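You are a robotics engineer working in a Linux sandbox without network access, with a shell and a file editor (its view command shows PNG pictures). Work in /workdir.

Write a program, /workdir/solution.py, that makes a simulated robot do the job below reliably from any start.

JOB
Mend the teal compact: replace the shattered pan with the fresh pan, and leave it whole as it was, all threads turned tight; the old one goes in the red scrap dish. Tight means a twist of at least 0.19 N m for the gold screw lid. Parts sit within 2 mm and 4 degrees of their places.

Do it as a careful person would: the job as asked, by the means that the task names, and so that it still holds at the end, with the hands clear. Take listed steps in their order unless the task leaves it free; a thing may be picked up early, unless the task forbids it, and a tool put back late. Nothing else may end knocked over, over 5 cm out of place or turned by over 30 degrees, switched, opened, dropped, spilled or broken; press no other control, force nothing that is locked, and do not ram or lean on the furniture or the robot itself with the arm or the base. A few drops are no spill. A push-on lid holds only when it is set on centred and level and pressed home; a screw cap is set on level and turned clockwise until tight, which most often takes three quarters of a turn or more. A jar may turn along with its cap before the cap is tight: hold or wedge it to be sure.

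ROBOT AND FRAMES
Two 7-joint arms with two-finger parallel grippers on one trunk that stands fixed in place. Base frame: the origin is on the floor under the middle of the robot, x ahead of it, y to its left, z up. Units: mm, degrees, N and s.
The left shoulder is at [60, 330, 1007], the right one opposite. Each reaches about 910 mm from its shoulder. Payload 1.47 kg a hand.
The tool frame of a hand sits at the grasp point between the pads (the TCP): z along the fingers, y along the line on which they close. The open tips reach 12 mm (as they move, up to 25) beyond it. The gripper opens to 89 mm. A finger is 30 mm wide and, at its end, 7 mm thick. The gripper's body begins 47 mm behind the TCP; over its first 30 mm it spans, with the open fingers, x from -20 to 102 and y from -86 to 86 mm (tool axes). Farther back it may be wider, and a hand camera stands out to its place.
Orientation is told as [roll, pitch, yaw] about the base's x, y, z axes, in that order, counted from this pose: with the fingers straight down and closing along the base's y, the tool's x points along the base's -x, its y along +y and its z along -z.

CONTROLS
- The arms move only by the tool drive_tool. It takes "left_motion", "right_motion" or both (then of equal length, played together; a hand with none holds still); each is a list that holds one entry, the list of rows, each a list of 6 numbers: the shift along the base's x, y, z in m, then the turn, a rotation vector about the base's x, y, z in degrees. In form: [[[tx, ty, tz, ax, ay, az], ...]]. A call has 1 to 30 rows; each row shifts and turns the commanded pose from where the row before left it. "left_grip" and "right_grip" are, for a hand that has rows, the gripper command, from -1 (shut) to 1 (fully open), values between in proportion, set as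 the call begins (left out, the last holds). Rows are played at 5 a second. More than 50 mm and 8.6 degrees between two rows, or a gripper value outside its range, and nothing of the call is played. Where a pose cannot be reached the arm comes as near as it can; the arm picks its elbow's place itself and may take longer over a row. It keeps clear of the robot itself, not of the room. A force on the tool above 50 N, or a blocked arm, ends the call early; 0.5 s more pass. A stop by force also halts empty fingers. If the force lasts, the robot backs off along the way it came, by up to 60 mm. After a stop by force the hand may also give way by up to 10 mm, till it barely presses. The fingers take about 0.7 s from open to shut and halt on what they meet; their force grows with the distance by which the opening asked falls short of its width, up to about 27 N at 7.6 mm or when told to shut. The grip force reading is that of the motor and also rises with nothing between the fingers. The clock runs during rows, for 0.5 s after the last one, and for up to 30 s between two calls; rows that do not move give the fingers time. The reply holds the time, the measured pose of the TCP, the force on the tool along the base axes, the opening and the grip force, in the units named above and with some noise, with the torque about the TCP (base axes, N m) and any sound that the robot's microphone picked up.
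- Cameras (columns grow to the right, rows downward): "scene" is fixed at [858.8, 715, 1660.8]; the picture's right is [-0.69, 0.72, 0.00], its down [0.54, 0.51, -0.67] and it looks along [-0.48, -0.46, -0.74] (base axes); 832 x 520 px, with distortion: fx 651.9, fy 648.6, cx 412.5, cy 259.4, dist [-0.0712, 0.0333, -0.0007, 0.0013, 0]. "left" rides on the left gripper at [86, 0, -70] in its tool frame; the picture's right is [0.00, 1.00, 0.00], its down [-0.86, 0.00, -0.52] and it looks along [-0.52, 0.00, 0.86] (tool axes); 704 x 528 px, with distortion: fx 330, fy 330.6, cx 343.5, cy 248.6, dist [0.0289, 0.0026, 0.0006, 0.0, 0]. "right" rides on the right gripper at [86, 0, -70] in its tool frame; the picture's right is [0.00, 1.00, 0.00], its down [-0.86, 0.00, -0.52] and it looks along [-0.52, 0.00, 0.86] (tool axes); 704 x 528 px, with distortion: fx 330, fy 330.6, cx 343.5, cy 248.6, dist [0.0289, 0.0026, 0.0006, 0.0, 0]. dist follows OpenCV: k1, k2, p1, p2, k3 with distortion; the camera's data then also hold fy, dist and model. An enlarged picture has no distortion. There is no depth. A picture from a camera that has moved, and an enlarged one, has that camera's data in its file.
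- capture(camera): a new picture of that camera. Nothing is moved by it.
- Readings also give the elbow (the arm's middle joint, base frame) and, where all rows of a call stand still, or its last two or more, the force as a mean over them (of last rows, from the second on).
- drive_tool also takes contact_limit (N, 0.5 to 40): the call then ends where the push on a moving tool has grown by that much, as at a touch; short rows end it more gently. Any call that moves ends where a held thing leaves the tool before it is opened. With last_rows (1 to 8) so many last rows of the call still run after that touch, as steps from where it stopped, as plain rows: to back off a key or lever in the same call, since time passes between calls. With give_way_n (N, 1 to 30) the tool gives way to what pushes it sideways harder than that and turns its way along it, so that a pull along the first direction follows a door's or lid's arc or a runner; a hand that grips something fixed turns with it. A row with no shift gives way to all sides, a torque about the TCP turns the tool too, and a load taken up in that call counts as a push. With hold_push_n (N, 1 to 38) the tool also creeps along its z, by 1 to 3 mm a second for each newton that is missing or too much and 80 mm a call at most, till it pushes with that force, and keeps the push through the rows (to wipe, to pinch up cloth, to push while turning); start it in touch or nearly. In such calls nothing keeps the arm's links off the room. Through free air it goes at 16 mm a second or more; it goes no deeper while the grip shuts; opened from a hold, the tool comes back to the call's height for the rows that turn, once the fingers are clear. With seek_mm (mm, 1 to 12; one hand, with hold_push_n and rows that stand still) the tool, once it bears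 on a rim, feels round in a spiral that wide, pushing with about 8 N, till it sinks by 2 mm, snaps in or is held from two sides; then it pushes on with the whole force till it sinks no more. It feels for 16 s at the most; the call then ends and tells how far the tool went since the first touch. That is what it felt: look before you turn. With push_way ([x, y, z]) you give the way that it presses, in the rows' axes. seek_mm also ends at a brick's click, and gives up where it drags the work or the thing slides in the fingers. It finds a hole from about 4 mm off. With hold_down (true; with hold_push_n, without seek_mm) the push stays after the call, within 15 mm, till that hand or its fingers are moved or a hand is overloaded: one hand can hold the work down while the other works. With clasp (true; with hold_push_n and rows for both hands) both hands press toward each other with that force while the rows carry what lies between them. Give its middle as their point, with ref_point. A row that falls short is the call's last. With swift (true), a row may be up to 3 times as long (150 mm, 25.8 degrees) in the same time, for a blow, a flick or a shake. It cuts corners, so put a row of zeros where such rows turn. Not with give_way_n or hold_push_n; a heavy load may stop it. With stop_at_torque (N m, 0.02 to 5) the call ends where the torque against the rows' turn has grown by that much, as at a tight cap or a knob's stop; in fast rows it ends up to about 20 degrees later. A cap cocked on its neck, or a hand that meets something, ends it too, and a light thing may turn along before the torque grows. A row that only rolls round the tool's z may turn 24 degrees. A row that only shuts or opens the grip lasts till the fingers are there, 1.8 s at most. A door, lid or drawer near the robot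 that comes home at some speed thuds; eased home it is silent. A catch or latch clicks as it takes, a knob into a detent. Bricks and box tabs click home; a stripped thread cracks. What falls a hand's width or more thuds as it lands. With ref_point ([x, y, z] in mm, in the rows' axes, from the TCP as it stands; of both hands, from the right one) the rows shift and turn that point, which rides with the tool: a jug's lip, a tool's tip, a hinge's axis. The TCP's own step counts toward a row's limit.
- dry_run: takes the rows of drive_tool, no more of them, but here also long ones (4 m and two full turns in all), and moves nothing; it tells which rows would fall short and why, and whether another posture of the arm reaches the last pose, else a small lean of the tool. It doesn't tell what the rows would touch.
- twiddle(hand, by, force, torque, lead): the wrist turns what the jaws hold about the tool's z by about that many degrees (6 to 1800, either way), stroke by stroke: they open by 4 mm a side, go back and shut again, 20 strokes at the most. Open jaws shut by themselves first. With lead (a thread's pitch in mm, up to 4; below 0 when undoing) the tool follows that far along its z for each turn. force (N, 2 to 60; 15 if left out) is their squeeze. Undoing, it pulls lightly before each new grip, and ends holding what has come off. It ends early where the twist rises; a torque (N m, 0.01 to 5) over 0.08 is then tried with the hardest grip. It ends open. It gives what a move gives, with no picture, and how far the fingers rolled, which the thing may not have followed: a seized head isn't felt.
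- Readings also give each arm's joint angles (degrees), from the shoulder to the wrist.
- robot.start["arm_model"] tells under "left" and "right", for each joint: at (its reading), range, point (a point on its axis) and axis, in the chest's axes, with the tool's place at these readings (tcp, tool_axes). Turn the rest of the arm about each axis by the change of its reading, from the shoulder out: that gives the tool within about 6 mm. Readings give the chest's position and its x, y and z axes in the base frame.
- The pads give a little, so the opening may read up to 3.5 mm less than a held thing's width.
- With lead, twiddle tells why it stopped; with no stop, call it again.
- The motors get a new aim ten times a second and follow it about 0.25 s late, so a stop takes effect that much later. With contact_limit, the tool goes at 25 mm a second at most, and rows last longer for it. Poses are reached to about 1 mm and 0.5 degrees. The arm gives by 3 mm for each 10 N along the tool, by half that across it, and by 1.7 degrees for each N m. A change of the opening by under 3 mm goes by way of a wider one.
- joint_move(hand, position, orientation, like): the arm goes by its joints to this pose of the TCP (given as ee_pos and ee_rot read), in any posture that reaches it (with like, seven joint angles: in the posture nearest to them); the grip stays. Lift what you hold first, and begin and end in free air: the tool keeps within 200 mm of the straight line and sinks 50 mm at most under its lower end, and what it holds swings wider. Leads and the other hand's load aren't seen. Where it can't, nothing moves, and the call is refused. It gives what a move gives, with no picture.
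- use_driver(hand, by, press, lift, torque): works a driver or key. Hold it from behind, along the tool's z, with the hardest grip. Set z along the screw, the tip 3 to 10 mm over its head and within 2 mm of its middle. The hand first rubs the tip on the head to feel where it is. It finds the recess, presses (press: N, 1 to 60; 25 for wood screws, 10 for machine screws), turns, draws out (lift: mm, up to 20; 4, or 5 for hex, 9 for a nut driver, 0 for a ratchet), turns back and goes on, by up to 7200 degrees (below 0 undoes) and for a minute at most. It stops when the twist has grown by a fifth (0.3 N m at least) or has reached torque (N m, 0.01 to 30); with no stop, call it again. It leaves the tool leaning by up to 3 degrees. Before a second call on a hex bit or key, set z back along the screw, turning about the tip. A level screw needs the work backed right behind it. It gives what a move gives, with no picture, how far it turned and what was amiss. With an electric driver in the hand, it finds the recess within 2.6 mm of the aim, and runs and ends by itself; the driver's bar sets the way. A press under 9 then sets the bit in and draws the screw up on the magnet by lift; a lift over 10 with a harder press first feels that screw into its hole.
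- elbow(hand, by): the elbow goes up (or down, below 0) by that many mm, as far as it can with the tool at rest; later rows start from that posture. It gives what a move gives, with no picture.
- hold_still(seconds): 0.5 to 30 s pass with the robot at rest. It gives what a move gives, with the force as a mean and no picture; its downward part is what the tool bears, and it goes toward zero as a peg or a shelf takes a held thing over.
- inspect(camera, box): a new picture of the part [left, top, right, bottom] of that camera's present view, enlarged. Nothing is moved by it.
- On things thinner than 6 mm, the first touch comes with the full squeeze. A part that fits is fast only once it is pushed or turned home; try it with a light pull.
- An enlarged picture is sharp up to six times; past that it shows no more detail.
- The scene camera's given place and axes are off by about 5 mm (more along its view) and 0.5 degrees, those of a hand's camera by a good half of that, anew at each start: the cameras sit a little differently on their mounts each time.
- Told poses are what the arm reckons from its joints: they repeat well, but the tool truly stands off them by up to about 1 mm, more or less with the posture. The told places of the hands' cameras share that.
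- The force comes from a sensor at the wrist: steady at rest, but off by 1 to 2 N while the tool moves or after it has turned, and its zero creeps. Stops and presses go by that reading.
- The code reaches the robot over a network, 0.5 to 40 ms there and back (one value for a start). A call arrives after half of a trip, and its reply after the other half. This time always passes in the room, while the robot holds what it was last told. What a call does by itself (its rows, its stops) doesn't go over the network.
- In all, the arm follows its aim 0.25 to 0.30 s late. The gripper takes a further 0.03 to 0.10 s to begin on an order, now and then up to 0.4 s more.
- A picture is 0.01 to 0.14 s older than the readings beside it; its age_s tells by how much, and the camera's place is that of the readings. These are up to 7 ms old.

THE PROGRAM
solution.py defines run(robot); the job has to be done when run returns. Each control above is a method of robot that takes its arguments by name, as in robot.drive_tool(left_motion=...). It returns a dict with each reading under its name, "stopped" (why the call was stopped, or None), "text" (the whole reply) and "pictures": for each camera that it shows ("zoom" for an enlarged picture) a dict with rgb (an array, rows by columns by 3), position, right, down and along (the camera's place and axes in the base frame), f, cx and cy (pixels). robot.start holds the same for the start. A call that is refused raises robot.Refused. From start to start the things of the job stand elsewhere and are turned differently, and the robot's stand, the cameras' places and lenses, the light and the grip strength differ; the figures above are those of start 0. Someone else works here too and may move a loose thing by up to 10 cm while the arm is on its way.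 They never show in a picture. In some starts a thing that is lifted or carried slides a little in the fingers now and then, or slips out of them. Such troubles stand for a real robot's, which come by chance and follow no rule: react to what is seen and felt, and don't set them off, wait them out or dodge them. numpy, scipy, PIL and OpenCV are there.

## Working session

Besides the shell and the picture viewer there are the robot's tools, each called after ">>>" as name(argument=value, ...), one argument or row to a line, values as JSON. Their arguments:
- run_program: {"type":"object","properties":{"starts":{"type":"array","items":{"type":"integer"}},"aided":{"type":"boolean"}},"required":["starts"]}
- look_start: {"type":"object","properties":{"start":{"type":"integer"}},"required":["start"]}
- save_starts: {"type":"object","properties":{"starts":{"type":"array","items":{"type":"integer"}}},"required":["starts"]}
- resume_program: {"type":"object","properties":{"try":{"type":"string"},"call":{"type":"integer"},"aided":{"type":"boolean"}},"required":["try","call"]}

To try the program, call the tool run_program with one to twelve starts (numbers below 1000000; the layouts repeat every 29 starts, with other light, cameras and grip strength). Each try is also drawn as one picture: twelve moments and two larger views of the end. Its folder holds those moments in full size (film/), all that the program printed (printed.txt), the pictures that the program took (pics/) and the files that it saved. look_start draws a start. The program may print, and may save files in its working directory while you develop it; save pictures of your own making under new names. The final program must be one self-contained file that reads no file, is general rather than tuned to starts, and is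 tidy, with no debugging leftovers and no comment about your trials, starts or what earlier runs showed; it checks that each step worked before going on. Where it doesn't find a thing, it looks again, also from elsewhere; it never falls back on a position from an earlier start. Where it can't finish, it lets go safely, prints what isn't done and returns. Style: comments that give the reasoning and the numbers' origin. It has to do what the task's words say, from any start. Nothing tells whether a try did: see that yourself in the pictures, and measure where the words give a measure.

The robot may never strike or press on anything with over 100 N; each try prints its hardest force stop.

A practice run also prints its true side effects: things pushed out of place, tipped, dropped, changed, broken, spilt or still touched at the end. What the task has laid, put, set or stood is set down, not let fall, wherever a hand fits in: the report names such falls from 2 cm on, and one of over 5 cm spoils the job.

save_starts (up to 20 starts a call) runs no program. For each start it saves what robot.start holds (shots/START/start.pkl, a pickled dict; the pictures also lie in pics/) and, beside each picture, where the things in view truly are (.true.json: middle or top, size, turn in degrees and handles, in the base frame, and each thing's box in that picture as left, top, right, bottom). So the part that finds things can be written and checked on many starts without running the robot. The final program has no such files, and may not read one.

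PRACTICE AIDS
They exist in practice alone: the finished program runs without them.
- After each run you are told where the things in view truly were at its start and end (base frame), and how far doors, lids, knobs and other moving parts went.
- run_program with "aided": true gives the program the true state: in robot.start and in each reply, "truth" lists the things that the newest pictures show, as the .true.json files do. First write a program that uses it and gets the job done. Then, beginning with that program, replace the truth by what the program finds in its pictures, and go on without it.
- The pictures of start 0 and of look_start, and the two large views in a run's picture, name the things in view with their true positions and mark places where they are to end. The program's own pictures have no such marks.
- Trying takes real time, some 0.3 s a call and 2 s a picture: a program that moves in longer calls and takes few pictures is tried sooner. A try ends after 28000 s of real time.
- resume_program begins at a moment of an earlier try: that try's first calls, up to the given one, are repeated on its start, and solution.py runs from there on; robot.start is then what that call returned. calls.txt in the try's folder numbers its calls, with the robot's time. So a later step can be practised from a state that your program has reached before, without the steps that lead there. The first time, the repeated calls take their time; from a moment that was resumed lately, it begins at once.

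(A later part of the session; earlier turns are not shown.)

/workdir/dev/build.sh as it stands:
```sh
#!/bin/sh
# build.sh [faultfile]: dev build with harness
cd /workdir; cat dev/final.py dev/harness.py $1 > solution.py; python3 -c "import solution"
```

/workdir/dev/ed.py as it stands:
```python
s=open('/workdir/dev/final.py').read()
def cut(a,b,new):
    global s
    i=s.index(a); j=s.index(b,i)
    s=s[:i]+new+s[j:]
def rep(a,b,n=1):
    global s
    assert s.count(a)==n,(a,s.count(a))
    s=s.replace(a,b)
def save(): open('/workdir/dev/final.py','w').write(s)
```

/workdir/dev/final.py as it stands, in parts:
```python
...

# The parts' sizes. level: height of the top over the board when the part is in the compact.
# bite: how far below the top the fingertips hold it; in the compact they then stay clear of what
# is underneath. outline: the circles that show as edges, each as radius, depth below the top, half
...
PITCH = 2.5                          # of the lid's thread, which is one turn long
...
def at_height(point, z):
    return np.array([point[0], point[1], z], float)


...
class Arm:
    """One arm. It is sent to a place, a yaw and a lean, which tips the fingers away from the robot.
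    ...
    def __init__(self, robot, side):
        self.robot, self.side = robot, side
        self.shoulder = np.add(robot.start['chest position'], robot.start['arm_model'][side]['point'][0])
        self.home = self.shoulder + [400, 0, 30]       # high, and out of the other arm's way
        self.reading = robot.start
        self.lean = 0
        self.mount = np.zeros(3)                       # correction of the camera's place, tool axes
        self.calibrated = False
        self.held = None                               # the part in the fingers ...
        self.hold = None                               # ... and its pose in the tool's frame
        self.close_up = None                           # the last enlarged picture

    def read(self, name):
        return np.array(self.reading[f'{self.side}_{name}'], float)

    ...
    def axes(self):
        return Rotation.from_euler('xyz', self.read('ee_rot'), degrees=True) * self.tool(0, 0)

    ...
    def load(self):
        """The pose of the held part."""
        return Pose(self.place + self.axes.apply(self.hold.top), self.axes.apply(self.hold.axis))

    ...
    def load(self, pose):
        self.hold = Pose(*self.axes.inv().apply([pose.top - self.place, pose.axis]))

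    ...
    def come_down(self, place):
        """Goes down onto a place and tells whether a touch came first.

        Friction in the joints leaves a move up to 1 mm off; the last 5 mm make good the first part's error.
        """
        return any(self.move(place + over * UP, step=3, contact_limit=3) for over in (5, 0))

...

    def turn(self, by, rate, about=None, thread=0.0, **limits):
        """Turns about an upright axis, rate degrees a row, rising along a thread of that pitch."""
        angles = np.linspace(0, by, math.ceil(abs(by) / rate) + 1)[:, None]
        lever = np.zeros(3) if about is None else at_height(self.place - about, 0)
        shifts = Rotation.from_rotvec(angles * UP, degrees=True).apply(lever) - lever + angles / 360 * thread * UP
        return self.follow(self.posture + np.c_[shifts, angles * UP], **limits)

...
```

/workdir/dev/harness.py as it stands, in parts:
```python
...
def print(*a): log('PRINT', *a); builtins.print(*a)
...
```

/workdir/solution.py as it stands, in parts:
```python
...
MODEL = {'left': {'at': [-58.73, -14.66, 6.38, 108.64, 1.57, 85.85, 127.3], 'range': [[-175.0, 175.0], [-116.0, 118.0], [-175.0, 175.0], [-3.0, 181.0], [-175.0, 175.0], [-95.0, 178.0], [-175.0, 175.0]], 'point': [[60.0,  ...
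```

```bash
cd /workdir/dev; python3 - <<'EOF'
from ed import *
rep("Friction in the joints leaves a move up to 1 mm off; the last 5 mm make good the first part's error.",
    "Poses are reached to about 1 mm; the last 5 mm make good the first part's error.")
rep("""# The parts' sizes. level: height of the top over the board when the part is in the compact.
""","""# The parts' measured sizes. level: height of the top over the board when the part is in the compact.
""")
save()
EOF
cd /workdir; diff dev/final_v3.py dev/final.py; cp dev/final.py solution.py; python3 -c "import solution"; grep -n -i -E "trial|start[s ]|debug|truth|open\(|earlier" solution.py
```

```text
27c27
< # The parts' sizes. level: height of the top over the board when the part is in the compact.
---
> # The parts' measured sizes. level: height of the top over the board when the part is in the compact.
436c436
<         Friction in the joints leaves a move up to 1 mm off; the last 5 mm make good the first part's error.
---
>         Poses are reached to about 1 mm; the last 5 mm make good the first part's error.
892:        the rest is done in small steps. Three turns are plenty wherever the thread starts.
```

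>>> run_program(
  starts=[2001,2002,2003,2004,2005,2006,2007,2008,2009,2010,2011,2012],
  aided=false,
)

```text
start 2001: the program ran to its end; ended at 197 s after 158 calls; force stops 0; side effects: none; picture: runs/032_start2001/film.png
truly, at the start (base frame, mm): fresh pan middle [678.0, 215.0, 780.0], turned -90.0 degrees; gold screw lid middle [678.0, 100.0, 786.0], turned -90.0 degrees; shattered pan middle [678.0, 100.0, 784.0], turned -90.0 degrees; scrap dish top [666.0, -25.0, 772.0], turned -90.0 degrees; small work board middle [638.0, 100.0, 767.0], turned -90.0 degrees; teal compact middle [678.0, 100.0, 775.0], turned -90.0 degrees; red scrap dish middle [666.0, -25.0, 776.0], turned -90.0 degrees
truly, at the end (base frame, mm): fresh pan middle [679.0, 100.0, 784.0], turned -92.0 degrees; gold screw lid middle [679.0, 100.0, 786.0], turned 118.0 degrees; shattered pan middle [668.0, -25.0, 777.0], turned -89.0 degrees; scrap dish top [667.0, -25.0, 772.0], turned -90.0 degrees; small work board middle [639.0, 100.0, 767.0], turned -90.0 degrees; teal compact middle [679.0, 100.0, 775.0], turned -91.0 degrees
truly, parts that move: palette lid turns from 0 (shut) to 180 (open) degrees: 180 at the start, 180 to 180 on the way, 180 at the end

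start 2002: the program ran to its end; ended at 213 s after 174 calls; force stops 0; side effects: none; picture: runs/032_start2002/film.png
truly, at the start (base frame, mm): fresh pan middle [678.0, 65.0, 780.0], turned -90.0 degrees; gold screw lid middle [678.0, -50.0, 786.0], turned -90.0 degrees; shattered pan middle [678.0, -50.0, 784.0], turned -90.0 degrees; scrap dish top [666.0, -175.0, 772.0], turned -90.0 degrees; red scrap dish middle [666.0, -175.0, 776.0], turned -90.0 degrees; small work board middle [638.0, -50.0, 767.0], turned -90.0 degrees
truly, at the end (base frame, mm): fresh pan middle [678.0, -50.0, 784.0], turned -92.0 degrees; gold screw lid middle [678.0, -50.0, 786.0], turned 170.0 degrees; shattered pan middle [669.0, -177.0, 777.0], turned -90.0 degrees; scrap dish top [666.0, -175.0, 772.0], turned -90.0 degrees; red scrap dish middle [666.0, -175.0, 776.0], turned -90.0 degrees; small work board middle [638.0, -50.0, 767.0], turned -90.0 degrees; teal compact middle [678.0, -50.0, 775.0], turned -91.0 degrees
truly, parts that move: palette lid turns from 0 (shut) to 180 (open) degrees: 180 at the start, 180 to 180 on the way, 180 at the end

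start 2003: the program ran to its end; ended at 191 s after 160 calls; force stops 0; side effects: none; picture: runs/032_start2003/film.png
truly, at the start (base frame, mm): fresh pan middle [628.0, 65.0, 780.0], turned -90.0 degrees; gold screw lid middle [628.0, -50.0, 786.0], turned -90.0 degrees; shattered pan middle [628.0, -50.0, 784.0], turned -90.0 degrees; scrap dish top [616.0, -175.0, 772.0], turned -90.0 degrees; red scrap dish middle [616.0, -175.0, 776.0], turned -90.0 degrees; small work board middle [588.0, -50.0, 767.0], turned -90.0 degrees; teal compact middle [628.0, -50.0, 775.0], turned -90.0 degrees
truly, at the end (base frame, mm): fresh pan middle [629.0, -50.0, 784.0], turned -91.0 degrees; gold screw lid middle [628.0, -50.0, 786.0], turned 166.0 degrees; shattered pan middle [617.0, -175.0, 777.0], turned -90.0 degrees; scrap dish top [616.0, -175.0, 772.0], turned -90.0 degrees; red scrap dish middle [616.0, -175.0, 776.0], turned -90.0 degrees; small work board middle [588.0, -50.0, 767.0], turned -90.0 degrees; teal compact middle [628.0, -50.0, 775.0], turned -91.0 degrees
truly, parts that move: palette lid turns from 0 (shut) to 180 (open) degrees: 180 at the start, 180 to 180 on the way, 180 at the end

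start 2004: the program ran to its end; ended at 202 s after 172 calls; force stops 0; side effects: none; picture: runs/032_start2004/film.png
truly, at the start (base frame, mm): fresh pan middle [628.0, 165.0, 780.0], turned -90.0 degrees; gold screw lid middle [628.0, 50.0, 786.0], turned -90.0 degrees; shattered pan middle [628.0, 50.0, 784.0], turned -90.0 degrees; scrap dish top [616.0, -75.0, 772.0], turned -90.0 degrees; red scrap dish middle [616.0, -75.0, 776.0], turned -90.0 degrees; face cloth middle [860.0, 385.0, 773.0], its own corners [[723.0, 525.0, 768.0], [727.0, 261.0, 767.0], [993.0, 263.0, 775.0], [990.0, 509.0, 775.0]], 100% lying open; teal compact middle [628.0, 50.0, 775.0], turned -90.0 degrees; small work board middle [588.0, 50.0, 767.0], turned -90.0 degrees; face cloth middle [867.0, 374.0, 763.0], its own corners [[726.0, 504.0, 763.0], [740.0, 242.0, 763.0], [1011.0, 258.0, 763.0], [998.0, 504.0, 763.0]], 100% lying open; makeup spatula middle [835.0, 185.0, 767.0], turned -1.0 degrees; face cloth middle [880.0, 372.0, 768.0], its own corners [[741.0, 503.0, 768.0], [759.0, 242.0, 769.0], [1025.0, 256.0, 768.0], [1009.0, 502.0, 768.0]], 100% lying open; silicone applicator brush middle [842.0, 169.0, 769.0], turned 0.0 degrees; alcohol bottle cap middle [976.0, 304.0, 871.0], turned -110.0 degrees; rubbing alcohol bottle middle [975.0, 304.0, 824.0], turned -110.0 degrees
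truly, at the end (base frame, mm): fresh pan middle [628.0, 50.0, 784.0], turned -87.0 degrees; gold screw lid middle [628.0, 50.0, 786.0], turned 119.0 degrees; shattered pan middle [617.0, -74.0, 777.0], turned -89.0 degrees; scrap dish top [616.0, -75.0, 772.0], turned -90.0 degrees; red scrap dish middle [616.0, -75.0, 776.0], turned -90.0 degrees; small work board middle [588.0, 50.0, 767.0], turned -90.0 degrees; teal compact middle [628.0, 50.0, 775.0], turned -91.0 degrees
truly, parts that move: palette lid turns from 0 (shut) to 180 (open) degrees: 180 at the start, 180 to 180 on the way, 180 at the end

start 2005: the program ran to its end; ended at 209 s after 173 calls; force stops 0; side effects: none; picture: runs/032_start2005/film.png
truly, at the start (base frame, mm): fresh pan middle [628.0, 115.0, 780.0], turned -90.0 degrees; gold screw lid middle [628.0, 0.0, 786.0], turned -90.0 degrees; shattered pan middle [628.0, 0.0, 784.0], turned -90.0 degrees; scrap dish top [616.0, -125.0, 772.0], turned -90.0 degrees; red scrap dish middle [616.0, -125.0, 776.0], turned -90.0 degrees; small work board middle [588.0, 0.0, 767.0], turned -90.0 degrees; teal compact middle [628.0, 0.0, 775.0], turned -90.0 degrees
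truly, at the end (base frame, mm): fresh pan middle [629.0, -1.0, 784.0], turned -92.0 degrees; gold screw lid middle [629.0, -1.0, 786.0], turned 117.0 degrees; shattered pan middle [618.0, -127.0, 777.0], turned -89.0 degrees; scrap dish top [617.0, -126.0, 772.0], turned -90.0 degrees; red scrap dish middle [617.0, -126.0, 776.0], turned -90.0 degrees; small work board middle [589.0, -1.0, 767.0], turned -90.0 degrees
truly, parts that move: palette lid turns from 0 (shut) to 180 (open) degrees: 180 at the start, 180 to 180 on the way, 180 at the end

start 2006: the program ran to its end; ended at 207 s after 172 calls; force stops 0; side effects: none; picture: runs/032_start2006/film.png
truly, at the start (base frame, mm): fresh pan middle [678.0, 115.0, 780.0], turned -90.0 degrees; gold screw lid middle [678.0, 0.0, 786.0], turned -90.0 degrees; shattered pan middle [678.0, 0.0, 784.0], turned -90.0 degrees; scrap dish top [666.0, -125.0, 772.0], turned -90.0 degrees
truly, at the end (base frame, mm): fresh pan middle [678.0, 0.0, 784.0], turned -89.0 degrees; gold screw lid middle [678.0, 0.0, 786.0], turned 92.0 degrees; shattered pan middle [669.0, -126.0, 777.0], turned -89.0 degrees; scrap dish top [666.0, -125.0, 772.0], turned -90.0 degrees; red scrap dish middle [666.0, -125.0, 776.0], turned -90.0 degrees
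truly, parts that move: palette lid turns from 0 (shut) to 180 (open) degrees: 180 at the start, 180 to 180 on the way, 180 at the end

start 2007: the program ran to its end; ended at 186 s after 160 calls; force stops 0; side effects: none; picture: runs/032_start2007/film.png
truly, at the start (base frame, mm): fresh pan middle [678.0, 215.0, 780.0], turned -90.0 degrees; gold screw lid middle [678.0, 100.0, 786.0], turned -90.0 degrees; shattered pan middle [678.0, 100.0, 784.0], turned -90.0 degrees; scrap dish top [666.0, -25.0, 772.0], turned -90.0 degrees; red scrap dish middle [666.0, -25.0, 776.0], turned -90.0 degrees
truly, at the end (base frame, mm): fresh pan middle [681.0, 99.0, 784.0], turned -93.0 degrees; gold screw lid middle [681.0, 99.0, 786.0], turned 108.0 degrees; shattered pan middle [669.0, -27.0, 777.0], turned -90.0 degrees; scrap dish top [668.0, -26.0, 772.0], turned -90.0 degrees; small work board middle [641.0, 99.0, 767.0], turned -90.0 degrees; teal compact middle [681.0, 99.0, 775.0], turned -91.0 degrees
truly, parts that move: palette lid turns from 0 (shut) to 180 (open) degrees: 180 at the start, 180 to 180 on the way, 180 at the end

start 2008: the program ran to its end; ended at 215 s after 174 calls; force stops 0; side effects: none; picture: runs/032_start2008/film.png
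truly, at the start (base frame, mm): fresh pan middle [678.0, 65.0, 780.0], turned -90.0 degrees; gold screw lid middle [678.0, -50.0, 786.0], turned -90.0 degrees; shattered pan middle [678.0, -50.0, 784.0], turned -90.0 degrees; scrap dish top [666.0, -175.0, 772.0], turned -90.0 degrees; red scrap dish middle [666.0, -175.0, 776.0], turned -90.0 degrees; small work board middle [638.0, -50.0, 767.0], turned -90.0 degrees; teal compact middle [678.0, -50.0, 775.0], turned -90.0 degrees
truly, at the end (base frame, mm): fresh pan middle [677.0, -50.0, 784.0], turned -91.0 degrees; gold screw lid middle [677.0, -50.0, 786.0], turned 141.0 degrees; shattered pan middle [665.0, -177.0, 777.0], turned -90.0 degrees; scrap dish top [665.0, -175.0, 772.0], turned -90.0 degrees; red scrap dish middle [665.0, -175.0, 776.0], turned -90.0 degrees; small work board middle [637.0, -50.0, 767.0], turned -90.0 degrees; teal compact middle [677.0, -50.0, 775.0], turned -91.0 degrees
truly, parts that move: palette lid turns from 0 (shut) to 180 (open) degrees: 180 at the start, 180 to 180 on the way, 180 at the end

start 2009: the program ran to its end; ended at 181 s after 157 calls; force stops 0; side effects: none; picture: runs/032_start2009/film.png
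truly, at the start (base frame, mm): fresh pan middle [628.0, 65.0, 780.0], turned -90.0 degrees; gold screw lid middle [628.0, -50.0, 786.0], turned -90.0 degrees; shattered pan middle [628.0, -50.0, 784.0], turned -90.0 degrees; scrap dish top [616.0, -175.0, 772.0], turned -90.0 degrees; red scrap dish middle [616.0, -175.0, 776.0], turned -90.0 degrees; small work board middle [588.0, -50.0, 767.0], turned -90.0 degrees; teal compact middle [628.0, -50.0, 775.0], turned -90.0 degrees
truly, at the end (base frame, mm): fresh pan middle [628.0, -50.0, 784.0], turned -93.0 degrees; gold screw lid middle [628.0, -50.0, 786.0], turned 169.0 degrees; shattered pan middle [616.0, -175.0, 777.0], turned -89.0 degrees; scrap dish top [616.0, -175.0, 772.0], turned -90.0 degrees; red scrap dish middle [616.0, -175.0, 776.0], turned -90.0 degrees; small work board middle [588.0, -50.0, 767.0], turned -90.0 degrees; teal compact middle [628.0, -50.0, 775.0], turned -91.0 degrees
truly, parts that move: palette lid turns from 0 (shut) to 180 (open) degrees: 180 at the start, 180 to 180 on the way, 180 at the end

start 2010: the program ran to its end; ended at 222 s after 185 calls; force stops 0; side effects: none; picture: runs/032_start2010/film.png
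truly, at the start (base frame, mm): fresh pan middle [628.0, 165.0, 780.0], turned -90.0 degrees; gold screw lid middle [628.0, 50.0, 786.0], turned -90.0 degrees; shattered pan middle [628.0, 50.0, 784.0], turned -90.0 degrees; scrap dish top [616.0, -75.0, 772.0], turned -90.0 degrees; small work board middle [588.0, 50.0, 767.0], turned -90.0 degrees; teal compact middle [628.0, 50.0, 775.0], turned -90.0 degrees; red scrap dish middle [616.0, -75.0, 776.0], turned -90.0 degrees
truly, at the end (base frame, mm): fresh pan middle [630.0, 49.0, 784.0], turned -92.0 degrees; gold screw lid middle [629.0, 49.0, 786.0], turned 95.0 degrees; shattered pan middle [617.0, -74.0, 777.0], turned -89.0 degrees; scrap dish top [617.0, -76.0, 772.0], turned -90.0 degrees; red scrap dish middle [617.0, -76.0, 776.0], turned -90.0 degrees; small work board middle [589.0, 49.0, 767.0], turned -90.0 degrees; teal compact middle [629.0, 49.0, 775.0], turned -91.0 degrees
truly, parts that move: palette lid turns from 0 (shut) to 180 (open) degrees: 180 at the start, 180 to 180 on the way, 180 at the end

start 2011: the program ran to its end; ended at 227 s after 196 calls; force stops 0; side effects: none; picture: runs/032_start2011/film.png
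truly, at the start (base frame, mm): fresh pan middle [628.0, 115.0, 780.0], turned -90.0 degrees; gold screw lid middle [628.0, 0.0, 786.0], turned -90.0 degrees; shattered pan middle [628.0, 0.0, 784.0], turned -90.0 degrees; scrap dish top [616.0, -125.0, 772.0], turned -90.0 degrees; small work board middle [588.0, 0.0, 767.0], turned -90.0 degrees; red scrap dish middle [616.0, -125.0, 776.0], turned -90.0 degrees; teal compact middle [628.0, 0.0, 775.0], turned -90.0 degrees
truly, at the end (base frame, mm): fresh pan middle [629.0, -1.0, 784.0], turned -92.0 degrees; gold screw lid middle [629.0, 0.0, 786.0], turned 90.0 degrees; shattered pan middle [618.0, -125.0, 777.0], turned -89.0 degrees; scrap dish top [617.0, -125.0, 772.0], turned -90.0 degrees; red scrap dish middle [617.0, -125.0, 776.0], turned -90.0 degrees; small work board middle [589.0, 0.0, 767.0], turned -90.0 degrees
truly, parts that move: palette lid turns from 0 (shut) to 180 (open) degrees: 180 at the start, 180 to 180 on the way, 180 at the end

start 2012: the program ran to its end; ended at 212 s after 172 calls; force stops 0; side effects: none; picture: runs/032_start2012/film.png
truly, at the start (base frame, mm): fresh pan middle [678.0, 115.0, 780.0], turned -90.0 degrees; gold screw lid middle [678.0, 0.0, 786.0], turned -90.0 degrees; shattered pan middle [678.0, 0.0, 784.0], turned -90.0 degrees; scrap dish top [666.0, -125.0, 772.0], turned -90.0 degrees; red scrap dish middle [666.0, -125.0, 776.0], turned -90.0 degrees; small work board middle [638.0, 0.0, 767.0], turned -90.0 degrees; teal compact middle [678.0, 0.0, 775.0], turned -90.0 degrees
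truly, at the end (base frame, mm): fresh pan middle [678.0, 0.0, 784.0], turned -88.0 degrees; gold screw lid middle [677.0, 0.0, 786.0], turned 117.0 degrees; shattered pan middle [665.0, -125.0, 777.0], turned -88.0 degrees; scrap dish top [665.0, -125.0, 772.0], turned -90.0 degrees; red scrap dish middle [665.0, -125.0, 776.0], turned -90.0 degrees
truly, parts that move: palette lid turns from 0 (shut) to 180 (open) degrees: 180 at the start, 180 to 180 on the way, 180 at the end
```

View /workdir/runs/032_start2007/film.png

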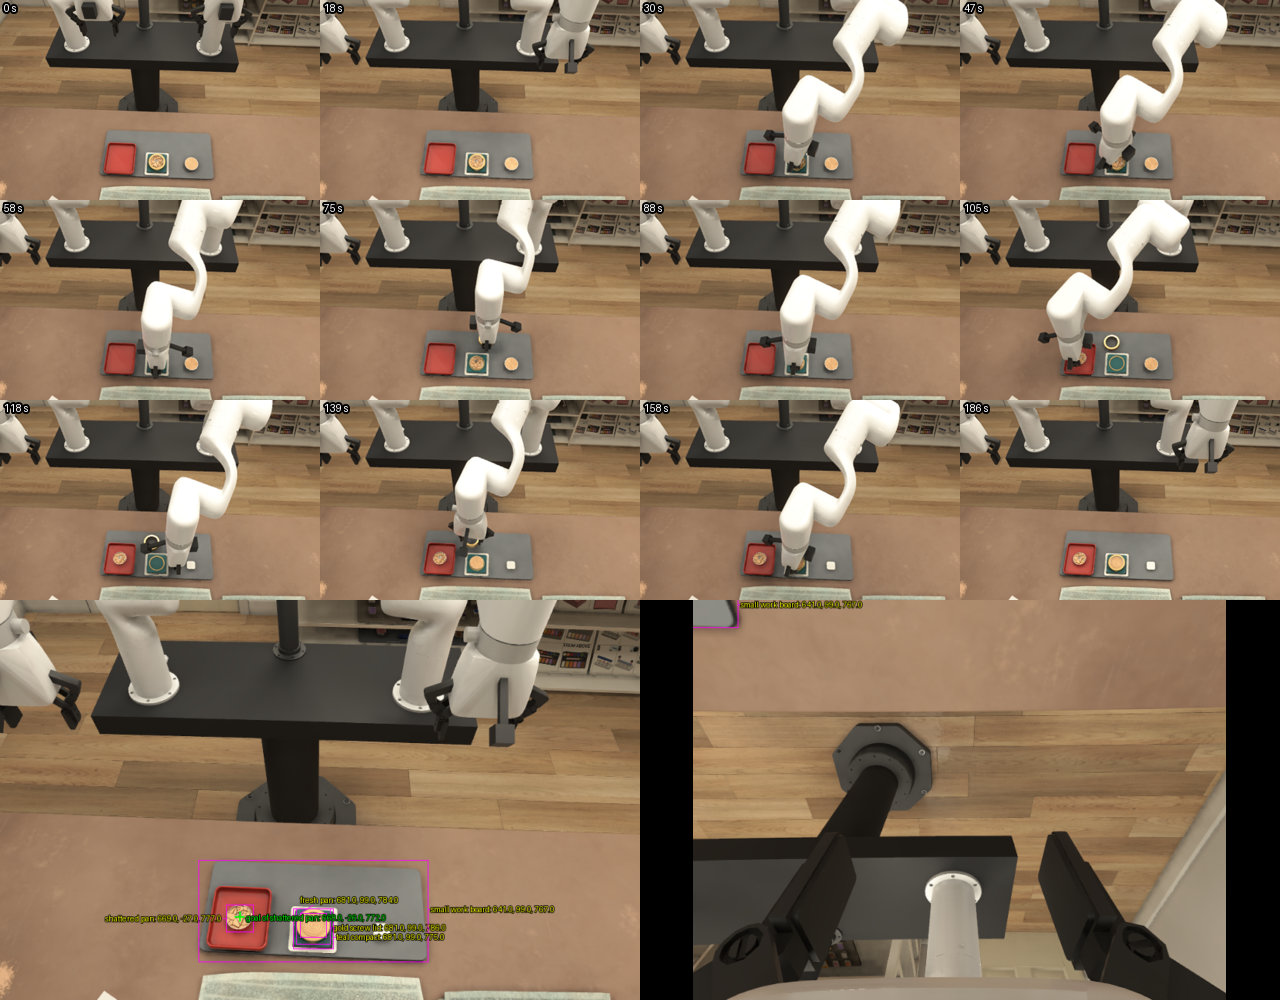

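```bash
cd /workdir; for d in runs/032_*; do echo "$d: $(cat $d/printed.txt | tr '\n' ' ')"; done
```

```text
runs/032_start2001: 
runs/032_start2002: 
runs/032_start2003: 
runs/032_start2004: 
runs/032_start2005: 
runs/032_start2006: 
runs/032_start2007: 
runs/032_start2008: 
runs/032_start2009: 
runs/032_start2010: 
runs/032_start2011: 
runs/032_start2012: 
```

```bash
cd /workdir; cp dev/final.py dev/final_v4.py; sh dev/build.sh
```

```text
(no output)
```

>>> run_program(
  starts=[2007,28],
  aided=true,
)

```text
start 2007: the program ran to its end; ended at 188 s after 157 calls; force stops 0; side effects: none; picture: runs/033_start2007/film.png
truly, at the start (base frame, mm): fresh pan middle [678.0, 215.0, 780.0], turned -90.0 degrees; gold screw lid middle [678.0, 100.0, 786.0], turned -90.0 degrees; shattered pan middle [678.0, 100.0, 784.0], turned -90.0 degrees; scrap dish top [666.0, -25.0, 772.0], turned -90.0 degrees; red scrap dish middle [666.0, -25.0, 776.0], turned -90.0 degrees
truly, at the end (base frame, mm): fresh pan middle [679.0, 99.0, 784.0], turned -92.0 degrees; gold screw lid middle [679.0, 99.0, 786.0], turned 119.0 degrees; shattered pan middle [669.0, -27.0, 777.0], turned -88.0 degrees; scrap dish top [667.0, -26.0, 772.0], turned -90.0 degrees; small work board middle [639.0, 99.0, 767.0], turned -90.0 degrees; teal compact middle [679.0, 99.0, 775.0], turned -91.0 degrees
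truly, parts that move: palette lid turns from 0 (shut) to 180 (open) degrees: 180 at the start, 180 to 180 on the way, 180 at the end

start 28: the program ran to its end; ended at 214 s after 173 calls; force stops 0; side effects: none; picture: runs/033_start28/film.png
truly, at the start (base frame, mm): fresh pan middle [678.0, 115.0, 780.0], turned -90.0 degrees; gold screw lid middle [678.0, 0.0, 786.0], turned -90.0 degrees; shattered pan middle [678.0, 0.0, 784.0], turned -90.0 degrees; scrap dish top [666.0, -125.0, 772.0], turned -90.0 degrees; red scrap dish middle [666.0, -125.0, 776.0], turned -90.0 degrees; small work board middle [638.0, 0.0, 767.0], turned -90.0 degrees; teal compact middle [678.0, 0.0, 775.0], turned -90.0 degrees
truly, at the end (base frame, mm): fresh pan middle [679.0, -1.0, 784.0], turned -90.0 degrees; gold screw lid middle [680.0, -1.0, 786.0], turned 90.0 degrees; shattered pan middle [667.0, -126.0, 777.0], turned -90.0 degrees; scrap dish top [667.0, -126.0, 772.0], turned -90.0 degrees; red scrap dish middle [667.0, -126.0, 776.0], turned -90.0 degrees
truly, parts that move: palette lid turns from 0 (shut) to 180 (open) degrees: 180 at the start, 180 to 180 on the way, 180 at the end
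```

```bash
cd /workdir; for s in 2007 28; do echo == $s; grep -E "unscrew|screw_down|LOOK . gold|close_compact|work \[" runs/033_start$s/log.txt | sed -e 's/stopped in row.*/STOP/' -e 's/close_compact\///' -e 's/take_lid\///' -e 's/ q \[.*//' -e "s/'fresh[^']*'//" -e "s/'s[hc][ar][ta][^']*'//g"| cut -c1-230 | tail -n +5 | grep -v -E "regrip/release|regrip/turn|/regrip [0-9]" ; done
```

```text
== 2007
  LOOK l gold lid [677.8  98.5 787.7] tilt 0.1 err [-0.2 -1.5 -5.3]
28 l unscrew/locate/hover 47.2 [678.7, 96.9, 835.5] [-0.2, 0.2, 49.5] F [0.5, 0.1, 0.8] T -0.01 gap 70.7  
  LOOK l gold lid [678.8  98.6 793.1] tilt 0.2 err [ 0.8 -1.4  0.1]
31 l unscrew/close_in 48.5 [678.1, 99.5, 834.8] [0.2, -0.2, 49.7] F [-0.1, 0.2, 0.3] T 0.0 gap 70.7  
32 l unscrew/close_in/come_down 50.8 [679.2, 98.6, 808.8] [-0.2, 0.2, 49.7] F [-0.2, 0.1, 0.0] T -0.01 gap 70.7  
33 l unscrew/close_in/come_down 51.7 [679.1, 97.9, 803.4] [0.1, -0.2, 49.7] F [0.0, 0.6, 0.2] T 0.0 gap 70.7  
35 l unscrew/rise 54.0 [678.8, 98.2, 803.7] [0.2, -0.2, 49.7] F [-0.6, 0.5, 1.9] T 0.01 gap 56.3  
36 l unscrew/turn 58.9 [678.2, 98.1, 805.2] [0.0, -0.3, -90.8] F [-2.6, 0.1, 3.2] T -0.04 gap 56.3 ['screw [679.0, 100.0, 787.0] y129.0 t0', , 'teal [679.0, 100.0, 775.0] y-89.0 t0'] 
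41 l regrip/grip/set_gap 65.3 [678.7, 98.2, 805.7] [-0.3, 0.1, 49.4] F [0.2, 0.3, 0.1] T 0.0 gap 56.0 [, 'screw [679.0, 99.0, 787.0] y129.0 t0', , 'teal [679.0, 99.0, 775.0] y-89.0 t0', 'work [639.0, 99.0, 767.0] y-90.0 t0', ] 
42 l unscrew/rise 66.0 [678.7, 98.1, 805.6] [-0.3, 0.1, 49.4] F [-0.7, 0.7, 2.0] T 0.0 gap 56.0  
43 l unscrew/turn 70.4 [679.0, 98.4, 806.5] [-0.4, 0.0, -90.2] F [-0.7, -0.8, 2.9] T 0.01 gap 56.0 ['screw [679.0, 99.0, 788.0] y-10.0 t0', , ] 
  LOOK l gold lid [593.2 129.  808.6] tilt 0.7 err [ 1.2 -1.   0.6]
  LOOK l gold lid [592.5 130.4 781.9] tilt 0.2 err [ 0.5 -1.6 -0.1]
  LOOK l gold lid [592.6 130.3 782.1] tilt 0.2 err [ 0.6 -1.7  0.1]
122 l set_down/carry 144.1 [679.7, 97.2, 819.1] [0.0, -0.1, -80.9] F [-0.2, 0.6, -0.6] T -0.01 gap 56.0 ['screw [680.0, 98.0, 800.0] y110.0 t0'] 
  LOOK l gold lid [680.5  96.3 807.5] tilt 0.4 err [ 0.5 -1.7  0.5]
125 l set_down/come_down 145.5 [678.0, 99.3, 816.5] [0.0, -0.1, -80.4] F [0.2, -0.2, 0.1] T 0.01 gap 56.0 ['screw [678.0, 100.0, 798.0] y110.0 t0'] 
126 l set_down/come_down 146.4 [678.2, 98.1, 811.4] [0.0, -0.1, -80.4] F [0.0, 0.1, -0.2] T 0.0 gap 56.0 ['screw [679.0, 99.0, 792.0] y110.0 t0'] 
129 l screw_down/rise 150.0 [678.7, 98.2, 807.4] [-0.1, 0.2, -80.4] F [0.2, 0.5, 2.6] T 0.0 gap 56.0 [, 'screw [679.0, 99.0, 789.0] y110.0 t0'] 
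130 l screw_down/turn 160.2 [678.6, 97.2, 806.1] [0.1, 0.1, 69.4] F [-1.0, -0.2, -0.3] T 0.03 gap 56.0 [, 'screw [679.0, 99.0, 787.0] y-100.0 t0', ] 
136 l screw_down/rise 167.7 [679.3, 97.1, 805.1] [-0.1, 0.0, -80.5] F [-1.1, 0.3, 2.7] T 0.0 gap 57.0  
137 l screw_down/turn 173.4 [678.5, 98.4, 804.1] [-0.2, -0.1, 149.9] F [-0.3, 0.6, 0.8] T -0.09 gap 57.0 ['screw [679.0, 99.0, 786.0] y130.0 t0'] STOP
138 l screw_down/rise 174.2 [678.5, 98.4, 804.1] [-0.3, 0.0, 149.9] F [-0.8, 0.8, 1.9] T -0.1 gap 57.0  
139 l screw_down/turn 175.0 [678.7, 98.5, 804.1] [-0.3, 0.0, 148.4] F [-1.7, -0.1, 2.5] T 0.06 gap 57.0  
140 l screw_down/turn 175.7 [678.5, 98.5, 804.1] [-0.3, 0.0, 146.6] F [-1.3, -0.5, 2.6] T 0.16 gap 57.0  
141 l screw_down/turn 176.4 [678.4, 98.5, 804.1] [-0.3, 0.2, 144.5] F [-0.7, -0.7, 2.4] T 0.21 gap 57.0  
142 l screw_down/turn 177.1 [678.4, 98.5, 804.0] [-0.3, 0.2, 142.4] F [-0.3, -0.8, 2.5] T 0.23 gap 57.0  
143 l screw_down/turn 177.8 [678.5, 98.6, 804.0] [-0.2, 0.1, 140.5] F [-0.8, 0.3, 3.2] T 0.25 gap 57.0  
144 l screw_down/turn 178.5 [678.5, 98.6, 804.0] [-0.3, 0.1, 138.6] F [-0.4, -0.3, 2.4] T 0.28 gap 57.0  
146 l let_go/rise 180.2 [678.4, 97.8, 827.5] [-0.1, 0.1, 138.1] F [-0.6, -0.4, 0.0] T 0.01 gap 70.7  
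  LOOK l gold lid [679.8  97.6 793.2] tilt 0.2 err [ 0.8 -1.4  0.2]
== 28
26 r unscrew/locate/hover 42.2 [678.5, -0.3, 835.0] [0.2, 0.0, 98.0] F [-0.3, -0.1, -0.2] T -0.01 gap 70.8  
  LOOK r gold lid [678.   -0.4 792.2] tilt 0.0 err [-0.  -0.4 -0.8]
29 r unscrew/close_in 43.7 [678.4, -0.1, 835.3] [0.2, 0.0, 98.1] F [-0.1, -0.3, -0.2] T 0.0 gap 70.8  
30 r unscrew/close_in/come_down 46.3 [677.6, -0.2, 807.2] [-0.4, -0.1, 98.1] F [0.0, 0.5, -0.3] T 0.0 gap 70.8  
31 r unscrew/close_in/come_down 47.5 [678.5, -0.6, 803.9] [0.3, 0.1, 98.1] F [0.3, -0.2, -0.2] T 0.0 gap 70.8  
33 r unscrew/rise 50.0 [678.4, -0.8, 803.4] [0.4, 0.1, 98.1] F [-0.2, -0.5, 1.9] T -0.01 gap 56.1  
34 r unscrew/turn 54.8 [677.7, -0.3, 804.9] [0.4, 0.3, -41.4] F [-2.3, -0.6, 1.2] T -0.06 gap 56.1 ['screw [678.0, 0.0, 787.0] y130.0 t0'] 
40 r unscrew/rise 62.4 [678.2, -0.4, 804.3] [0.1, 0.2, 98.1] F [-0.8, 0.1, 1.8] T 0.01 gap 56.3  
41 r unscrew/turn 66.8 [677.6, -0.5, 805.3] [0.1, 0.3, -42.1] F [-0.3, -0.1, -1.2] T -0.02 gap 56.3 ['screw [678.0, 0.0, 788.0] y-10.0 t0'] 
  LOOK r gold lid [590.1 -26.8 808. ] tilt 0.6 err [0.1 0.2 0. ]
  LOOK r gold lid [590.8 -26.5 781.5] tilt 0.2 err [-0.2 -0.5 -0.5]
  LOOK l gold lid None err None
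  LOOK l gold lid [592.9 -26.7 781.7] tilt 0.2 err [ 1.9 -0.7 -0.3]
137 l set_down/carry 164.6 [679.2, -1.3, 818.9] [-0.2, 0.0, -88.5] F [-1.0, 0.5, 0.9] T -0.02 gap 56.1 ['screw [679.0, -2.0, 799.0] y81.0 t1'] 
  LOOK l gold lid [680.8  -2.4 806.3] tilt 0.6 err [ 1.8 -0.4  0.3]
140 l set_down/come_down 166.0 [678.3, 0.3, 816.6] [-0.2, 0.0, -88.1] F [0.0, -0.1, -0.1] T 0.0 gap 56.1 ['screw [678.0, -1.0, 797.0] y82.0 t1'] 
141 l set_down/come_down 167.0 [678.2, -0.2, 812.1] [0.5, 0.3, -88.1] F [-0.2, 0.2, -0.5] T -0.01 gap 56.1 ['screw [679.0, -1.0, 792.0] y82.0 t1'] 
144 l screw_down/rise 170.4 [677.9, 0.7, 808.3] [0.4, 0.2, -88.1] F [-0.3, 0.3, 1.7] T 0.0 gap 56.1  
145 l screw_down/turn 179.8 [679.7, -2.3, 806.9] [0.5, -0.1, 61.6] F [-4.0, 2.6, 3.1] T 0.04 gap 56.1 [, 'screw [680.0, -1.0, 787.0] y-128.0 t0', , 'teal [680.0, -1.0, 775.0] y-90.0 t0', 'work [640.0, -1.0, 767.0] y-90.0 t0', ] 
151 l screw_down/rise 187.9 [679.5, 0.2, 804.0] [0.1, -0.1, -87.8] F [-0.1, 0.3, 1.8] T 0.0 gap 56.3  
152 l screw_down/turn 194.9 [680.4, -1.6, 803.2] [0.0, 0.1, 143.9] F [1.5, -0.6, -0.2] T -0.06 gap 56.3 ['screw [680.0, -1.0, 786.0] y103.0 t0'] STOP
153 l screw_down/rise 195.7 [680.4, -1.6, 803.2] [0.0, 0.1, 144.0] F [0.5, -0.1, 0.9] T -0.07 gap 56.3  
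154 l screw_down/turn 196.4 [680.5, -1.7, 803.2] [0.0, 0.1, 142.0] F [1.0, -0.3, 1.5] T 0.11 gap 56.3 [] 
155 l screw_down/turn 197.2 [680.4, -1.7, 803.2] [0.0, 0.1, 140.1] F [0.5, 0.0, 2.1] T 0.15 gap 56.3 [] 
156 l screw_down/turn 197.9 [680.3, -1.7, 803.2] [0.0, 0.0, 138.1] F [0.9, -0.3, 1.8] T 0.2 gap 56.3  
157 l screw_down/turn 198.7 [680.3, -1.7, 803.2] [0.0, 0.0, 136.4] F [0.7, -0.5, 1.8] T 0.22 gap 56.3  
158 l screw_down/turn 199.5 [680.3, -1.7, 803.1] [0.0, 0.0, 134.4] F [0.7, -0.7, 1.9] T 0.25 gap 56.3  
159 l screw_down/turn 200.2 [680.3, -1.8, 803.1] [0.0, 0.0, 132.3] F [0.4, -0.8, 2.0] T 0.27 gap 56.3  
160 l screw_down/turn 201.0 [680.2, -1.8, 803.1] [0.0, 0.1, 130.3] F [0.6, -0.6, 2.0] T 0.3 gap 56.3  
162 l let_go/rise 203.5 [680.4, -1.5, 826.0] [0.1, 0.0, 129.8] F [0.7, -0.4, -0.6] T 0.01 gap 70.8  
  LOOK l gold lid [681.2  -1.6 792.8] tilt 0.3 err [ 1.2 -0.6 -0.2]
```

```bash
cd /workdir; cat > dev/x_give.py <<'EOF'


def run(robot):
    robot.start.setdefault('arm_model', MODEL)
    arm = Arm(robot, 'left')
    about = np.array([679.8, -0.8, 768])
    def show(tag):
        r = robot.capture(camera='left')
        print(tag, arm.reading['time_s'], arm.place, arm.read('ee_rot'), 'F', arm.read('ft_force'), 'T', arm.read('torque'),
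              [(t['name'][:5], t['centre'], t['yaw']) for t in r['truth'] if t['name'] in ('gold screw lid', 'teal compact', 'small work board')],
              (arm.reading['stopped'] or '')[:80])
    show('begin')
    arm.turn(-210, 7, about, PITCH, stop_at_torque=0.1, **VARIANT)
    show('stroke')
    print(arm.reading['text'][:400])
EOF
mk() { cat dev/final.py dev/x_give.py > solution.py; python3 - "$1" <<'EOF'
import pickle,sys
s=pickle.load(open('/workdir/shots/28/start.pkl','rb'))
open('/workdir/solution.py','a').write('\nMODEL = '+repr(s['arm_model'])+'\nVARIANT = '+sys.argv[1]+'\n')
EOF
}; declare -f mk > dev/mk.sh; mk "dict(give_way_n=2)"; python3 -c "import solution"
```

```text
(no output)
```

>>> resume_program(
  try="033_start28",
  call=144,
  aided=true,
)

```text
start 28: the program ran to its end; ended at 179 s after 3 calls; force stops 0; side effects: compact screw lid is still touched; picture: runs/034_start28/film.png
truly, at the start (base frame, mm): fresh pan middle [678.0, 115.0, 780.0], turned -90.0 degrees; gold screw lid middle [678.0, 0.0, 786.0], turned -90.0 degrees; shattered pan middle [678.0, 0.0, 784.0], turned -90.0 degrees; scrap dish top [666.0, -125.0, 772.0], turned -90.0 degrees; red scrap dish middle [666.0, -125.0, 776.0], turned -90.0 degrees; small work board middle [638.0, 0.0, 767.0], turned -90.0 degrees; teal compact middle [678.0, 0.0, 775.0], turned -90.0 degrees
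truly, at the end (base frame, mm): fresh pan middle [679.0, 0.0, 785.0], turned -89.0 degrees; gold screw lid middle [678.0, -1.0, 787.0], turned -128.0 degrees; shattered pan middle [666.0, -126.0, 777.0], turned -89.0 degrees; teal compact middle [679.0, -1.0, 776.0], turned -90.0 degrees; small work board middle [638.0, 0.0, 767.0], turned -90.0 degrees; red scrap dish middle [666.0, -125.0, 776.0], turned -90.0 degrees; peach highlighter pan middle [842.0, -46.0, 771.0], turned -87.0 degrees; copper highlighter pan middle [873.0, -44.0, 771.0], turned -87.0 degrees; highlighter palette middle [888.0, -44.0, 770.0], turned -87.0 degrees; sticky note middle [866.0, -116.0, 773.0], its own corners [[828.0, -81.0, 774.0], [831.0, -154.0, 772.0], [904.0, -151.0, 772.0], [901.0, -77.0, 774.0]], 100% lying open; ribbed hand towel middle [898.0, 0.0, 763.0], its own corners [[755.0, 173.0, 763.0], [765.0, -176.0, 763.0], [1024.0, -188.0, 763.0], [1020.0, 183.0, 763.0]], 100% lying open; lipstick cap middle [885.0, 85.0, 775.0], turned 86.0 degrees; bronze highlighter pan middle [903.0, -42.0, 771.0], turned -87.0 degrees; palette lid middle [891.0, -108.0, 770.0], turned to 180.0 degrees (shut 0.0, open 180.0); silicone applicator brush middle [892.0, 119.0, 769.0], turned 0.0 degrees; makeup spatula middle [885.0, 135.0, 767.0], turned -1.0 degrees
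truly, parts that move: palette lid turns from 0 (shut) to 180 (open) degrees: 180 at the start, 180 to 180 on the way, 180 at the end
begin 170.4 [6.782e+02 5.000e-01 8.084e+02] [  0.4   0.2 -88.1] F [-0.3  0.3  1.7] T [-0.03  0.04  0.  ] [('gold ', [678.0, -1.0, 789.0], 82.0), ('teal ', [678.0, 0.0, 775.0], -90.0), ('small', [638.0, 0.0, 767.0], -90.0)] 
stroke 179.4 [677.6  -2.4 807. ] [-0.1 -1.4 61.7] F [-2.6  3.5  1.6] T [0.02 0.03 0.02] [('gold ', [678.0, -1.0, 787.0], -128.0), ('teal ', [679.0, -1.0, 776.0], -90.0), ('small', [638.0, 0.0, 767.0], -90.0)] 
time_s: 179.4
left_ee_pos: [677.6, -2.4, 807.0]
left_ee_rot: [-0.1, -1.4, 61.7]
left_ft_force: [-2.6, 3.5, 1.6]
left_torque: [0.02, 0.03, 0.02]
left_finger_gap: 56.1
left_gripper_force: 26.9
left_joint angles: [16.8, 61.8, 25.3, 52.2, -25.1, 70.2, -80.0]
left_elbow: [321.9, 228.0, 1104.0]
right_ee_pos: [459.4, -329.9, 1037.1]
right_ee_rot: [-0.1, -0.2, -179.8]
right_ft_force: [0.4, 0.0, 0.7]
right
```

```bash
cd /workdir; cp dev/final_v4.py solution.py; diff dev/final.py dev/final_v4.py && echo same; python3 -c "import solution"; grep -n -A20 "def screw_down" dev/final.py; grep -n -A10 "def regrip" dev/final.py
```

```text
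same
888:    def screw_down(self):
889-        """Turns the lid, set on the collar, clockwise till it is tight; returns the twist reached.
890-
891-        The twist grows by about 0.01 N m a degree at the end, so the strokes stop early, at 0.1, and
892-        the rest is done in small steps. Three turns are plenty wherever the thread starts.
893-        """
894-        arm = self.arm
895-        for stroke in range(5):
896-            if stroke:
897-                self.regrip(300)
898-            arm.rise(-1.5)                             # 5 N, or the thread would draw the compact up
899-            if arm.turn(-210, 7, self.compact, PITCH, stop_at_torque=0.1):
900-                arm.rise(-1)
901-                while arm.yaw > arm.yaw_at(self.compact, ROLLS[0]):
902-                    arm.turn(-2, 2, self.compact)
903-                    if arm.read('torque')[2] > TIGHT:
904-                        return arm.read('torque')[2]
905-        return 0.0
906-
907-    # ---- the steps, each with its check
908-
846:    def regrip(self, roll):
847-        """Opens, winds the wrist back to that roll and grips the lid again, centred on the thread."""
848-        arm = self.arm
849-        arm.release()
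850-        place = self.in_compact(LID) + (tip_reach(LID.width) - LID.bite + 1) * UP
851-        arm.move(place)
852-        arm.turn(arm.yaw_at(self.compact, roll) - arm.yaw, 20)
853-        arm.move(place)
854-        arm.grip(LID, Pose(self.in_compact(LID) + UP, UP))
855-
856-    def unscrew(self):
```

```bash
cd /workdir/dev; python3 - <<'EOF'
from ed import *
rep('''    def turn(self, by, rate, about=None, thread=0.0, **limits):
        """Turns about an upright axis, rate degrees a row, rising along a thread of that pitch."""
        angles = np.linspace(0, by, math.ceil(abs(by) / rate) + 1)[:, None]
        lever = np.zeros(3) if about is None else at_height(self.place - about, 0)
''','''    def turn(self, by, rate, thread=0.0, **limits):
        """Turns the upright hand, rate degrees a row, rising along a thread of that pitch.

        A held lid has to turn about its own axis, or it would drag the board along. The fingers
        centre it between them, so that axis can be off the TCP only along the tool's x.
        """
        angles = np.linspace(0, by, math.ceil(abs(by) / rate) + 1)[:, None]
        lever = at_height(self.axes.apply([-self.hold.top[0] if self.held else 0, 0, 0]), 0)
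''')
rep("arm.turn(-210, 7, self.compact, PITCH, stop_at_torque=0.1)", "arm.turn(-210, 7, thread=PITCH, stop_at_torque=0.1)")
rep("arm.turn(-2, 2, self.compact)", "arm.turn(-2, 2)")
save()
EOF
cd /workdir; grep -n "\.turn(" dev/final.py; sh dev/build.sh
```

```text
856:        arm.turn(arm.yaw_at(self.compact, roll) - arm.yaw, 20)
881:                arm.turn(-run_in, 7, thread=PITCH, stop_at_torque=0.1)
882:            if arm.turn(arm.yaw_at(self.compact, 290) - arm.yaw, 12, thread=PITCH, stop_at_torque=2 * TIGHT):
903:            if arm.turn(-210, 7, thread=PITCH, stop_at_torque=0.1):
906:                    arm.turn(-2, 2)
```

>>> run_program(
  starts=[28],
  aided=true,
)

```text
start 28: the program ran to its end; ended at 212 s after 173 calls; force stops 0; side effects: none; picture: runs/035_start28/film.png
truly, at the start (base frame, mm): fresh pan middle [678.0, 115.0, 780.0], turned -90.0 degrees; gold screw lid middle [678.0, 0.0, 786.0], turned -90.0 degrees; shattered pan middle [678.0, 0.0, 784.0], turned -90.0 degrees; scrap dish top [666.0, -125.0, 772.0], turned -90.0 degrees; red scrap dish middle [666.0, -125.0, 776.0], turned -90.0 degrees; small work board middle [638.0, 0.0, 767.0], turned -90.0 degrees; teal compact middle [678.0, 0.0, 775.0], turned -90.0 degrees
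truly, at the end (base frame, mm): fresh pan middle [679.0, 0.0, 784.0], turned -93.0 degrees; gold screw lid middle [679.0, 0.0, 786.0], turned 81.0 degrees; shattered pan middle [667.0, -125.0, 777.0], turned -89.0 degrees; scrap dish top [666.0, -125.0, 772.0], turned -90.0 degrees; red scrap dish middle [666.0, -125.0, 776.0], turned -90.0 degrees
truly, parts that move: palette lid turns from 0 (shut) to 180 (open) degrees: 180 at the start, 180 to 180 on the way, 180 at the end
```

```bash
cd /workdir; grep -E "screw/turn|screw_down/turn" runs/035_start28/log.txt | sed -e 's/stopped in row.*/STOP/' -e 's/close_compact\///' -e 's/take_lid\///' -e "s/'fresh[^']*'//" -e "s/'s[hc][ar][ta][^']*'//g"| cut -c1-220; cat dev/f_drop.py; sh dev/build.sh dev/f_drop.py
```

```text
34 r unscrew/turn 55.4 [678.0, -0.4, 804.2] [-0.3, 0.2, -41.8] F [-2.5, 1.0, -0.6] T -0.03 gap 56.1 ['screw [678.0, 0.0, 787.0] y130.0 t0'] 
41 r unscrew/turn 67.9 [678.1, -0.6, 804.8] [0.0, 0.0, -41.5] F [-1.9, 0.7, -1.0] T -0.01 gap 56.3 ['screw [678.0, 0.0, 788.0] y-10.0 t0'] 
145 l screw_down/turn 180.4 [677.3, -1.4, 803.0] [0.0, -0.1, 61.8] F [-2.1, -1.3, 1.1] T 0.03 gap 56.8 [, 'screw [678.0, 0.0, 787.0] y-137.0 t0', 'teal [678.0, 0.0, 775.0] y-91.0 t0'] 
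152 l screw_down/turn 194.5 [678.9, 0.4, 803.5] [0.0, 0.2, 143.6] F [1.1, -2.1, -0.1] T -0.1 gap 56.3 [, 'screw [679.0, 0.0, 786.0] y95.0 t0', 'teal [679.0, 0.0, 775.0] y-90.0 t0', 'work [639.0, 0.0, 767.0] y-90.0 t0'] S
154 l screw_down/turn 196.0 [678.5, 0.1, 803.4] [-0.2, 0.1, 141.9] F [-0.6, -1.3, 1.6] T 0.12 gap 56.3  
155 l screw_down/turn 196.8 [678.4, -0.0, 803.4] [-0.2, 0.1, 140.0] F [0.1, -1.5, 1.7] T 0.15 gap 56.3  
156 l screw_down/turn 197.6 [678.5, -0.0, 803.4] [-0.1, 0.2, 138.0] F [0.4, -1.1, 2.1] T 0.2 gap 56.3  
157 l screw_down/turn 198.4 [678.5, -0.0, 803.4] [-0.2, 0.2, 136.0] F [0.6, -1.0, 1.9] T 0.22 gap 56.3  
158 l screw_down/turn 199.1 [678.5, -0.1, 803.4] [-0.2, 0.1, 134.3] F [0.8, -0.9, 1.7] T 0.23 gap 56.3  
159 l screw_down/turn 199.9 [678.5, -0.1, 803.3] [-0.3, 0.1, 132.0] F [0.7, -0.7, 1.5] T 0.27 gap 56.3  
160 l screw_down/turn 200.6 [678.5, -0.1, 803.3] [-0.3, 0.1, 130.5] F [0.5, -0.6, 1.8] T 0.29 gap 56.3  
import random
def inject(p, key):
    rnd = random.Random(key + SEED); left = [3]
    _move = Arm.move
    def move(self, place, *a, **k):
        if self.held and traceback.extract_stack()[-2].name == 'carry' and left[0] and apart(place, self.place) > 20 and rnd.random() < 0.45:
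            left[0] -= 1; f = rnd.uniform(0.05, 1); part = self.held
            _move(self, self.place + f * (np.array(place) - self.place))
            self.held = None; self.set_gap(part.width + 9)
            _move(self, self.place + 25 * UP); self.set_gap(0)
            log('FAULT drop', part.name, round(f, 2))
            raise Mishap(f'the {part.name} left the fingers')
        return _move(self, place, *a, **k)
    Arm.move = move
SEED = 0
```

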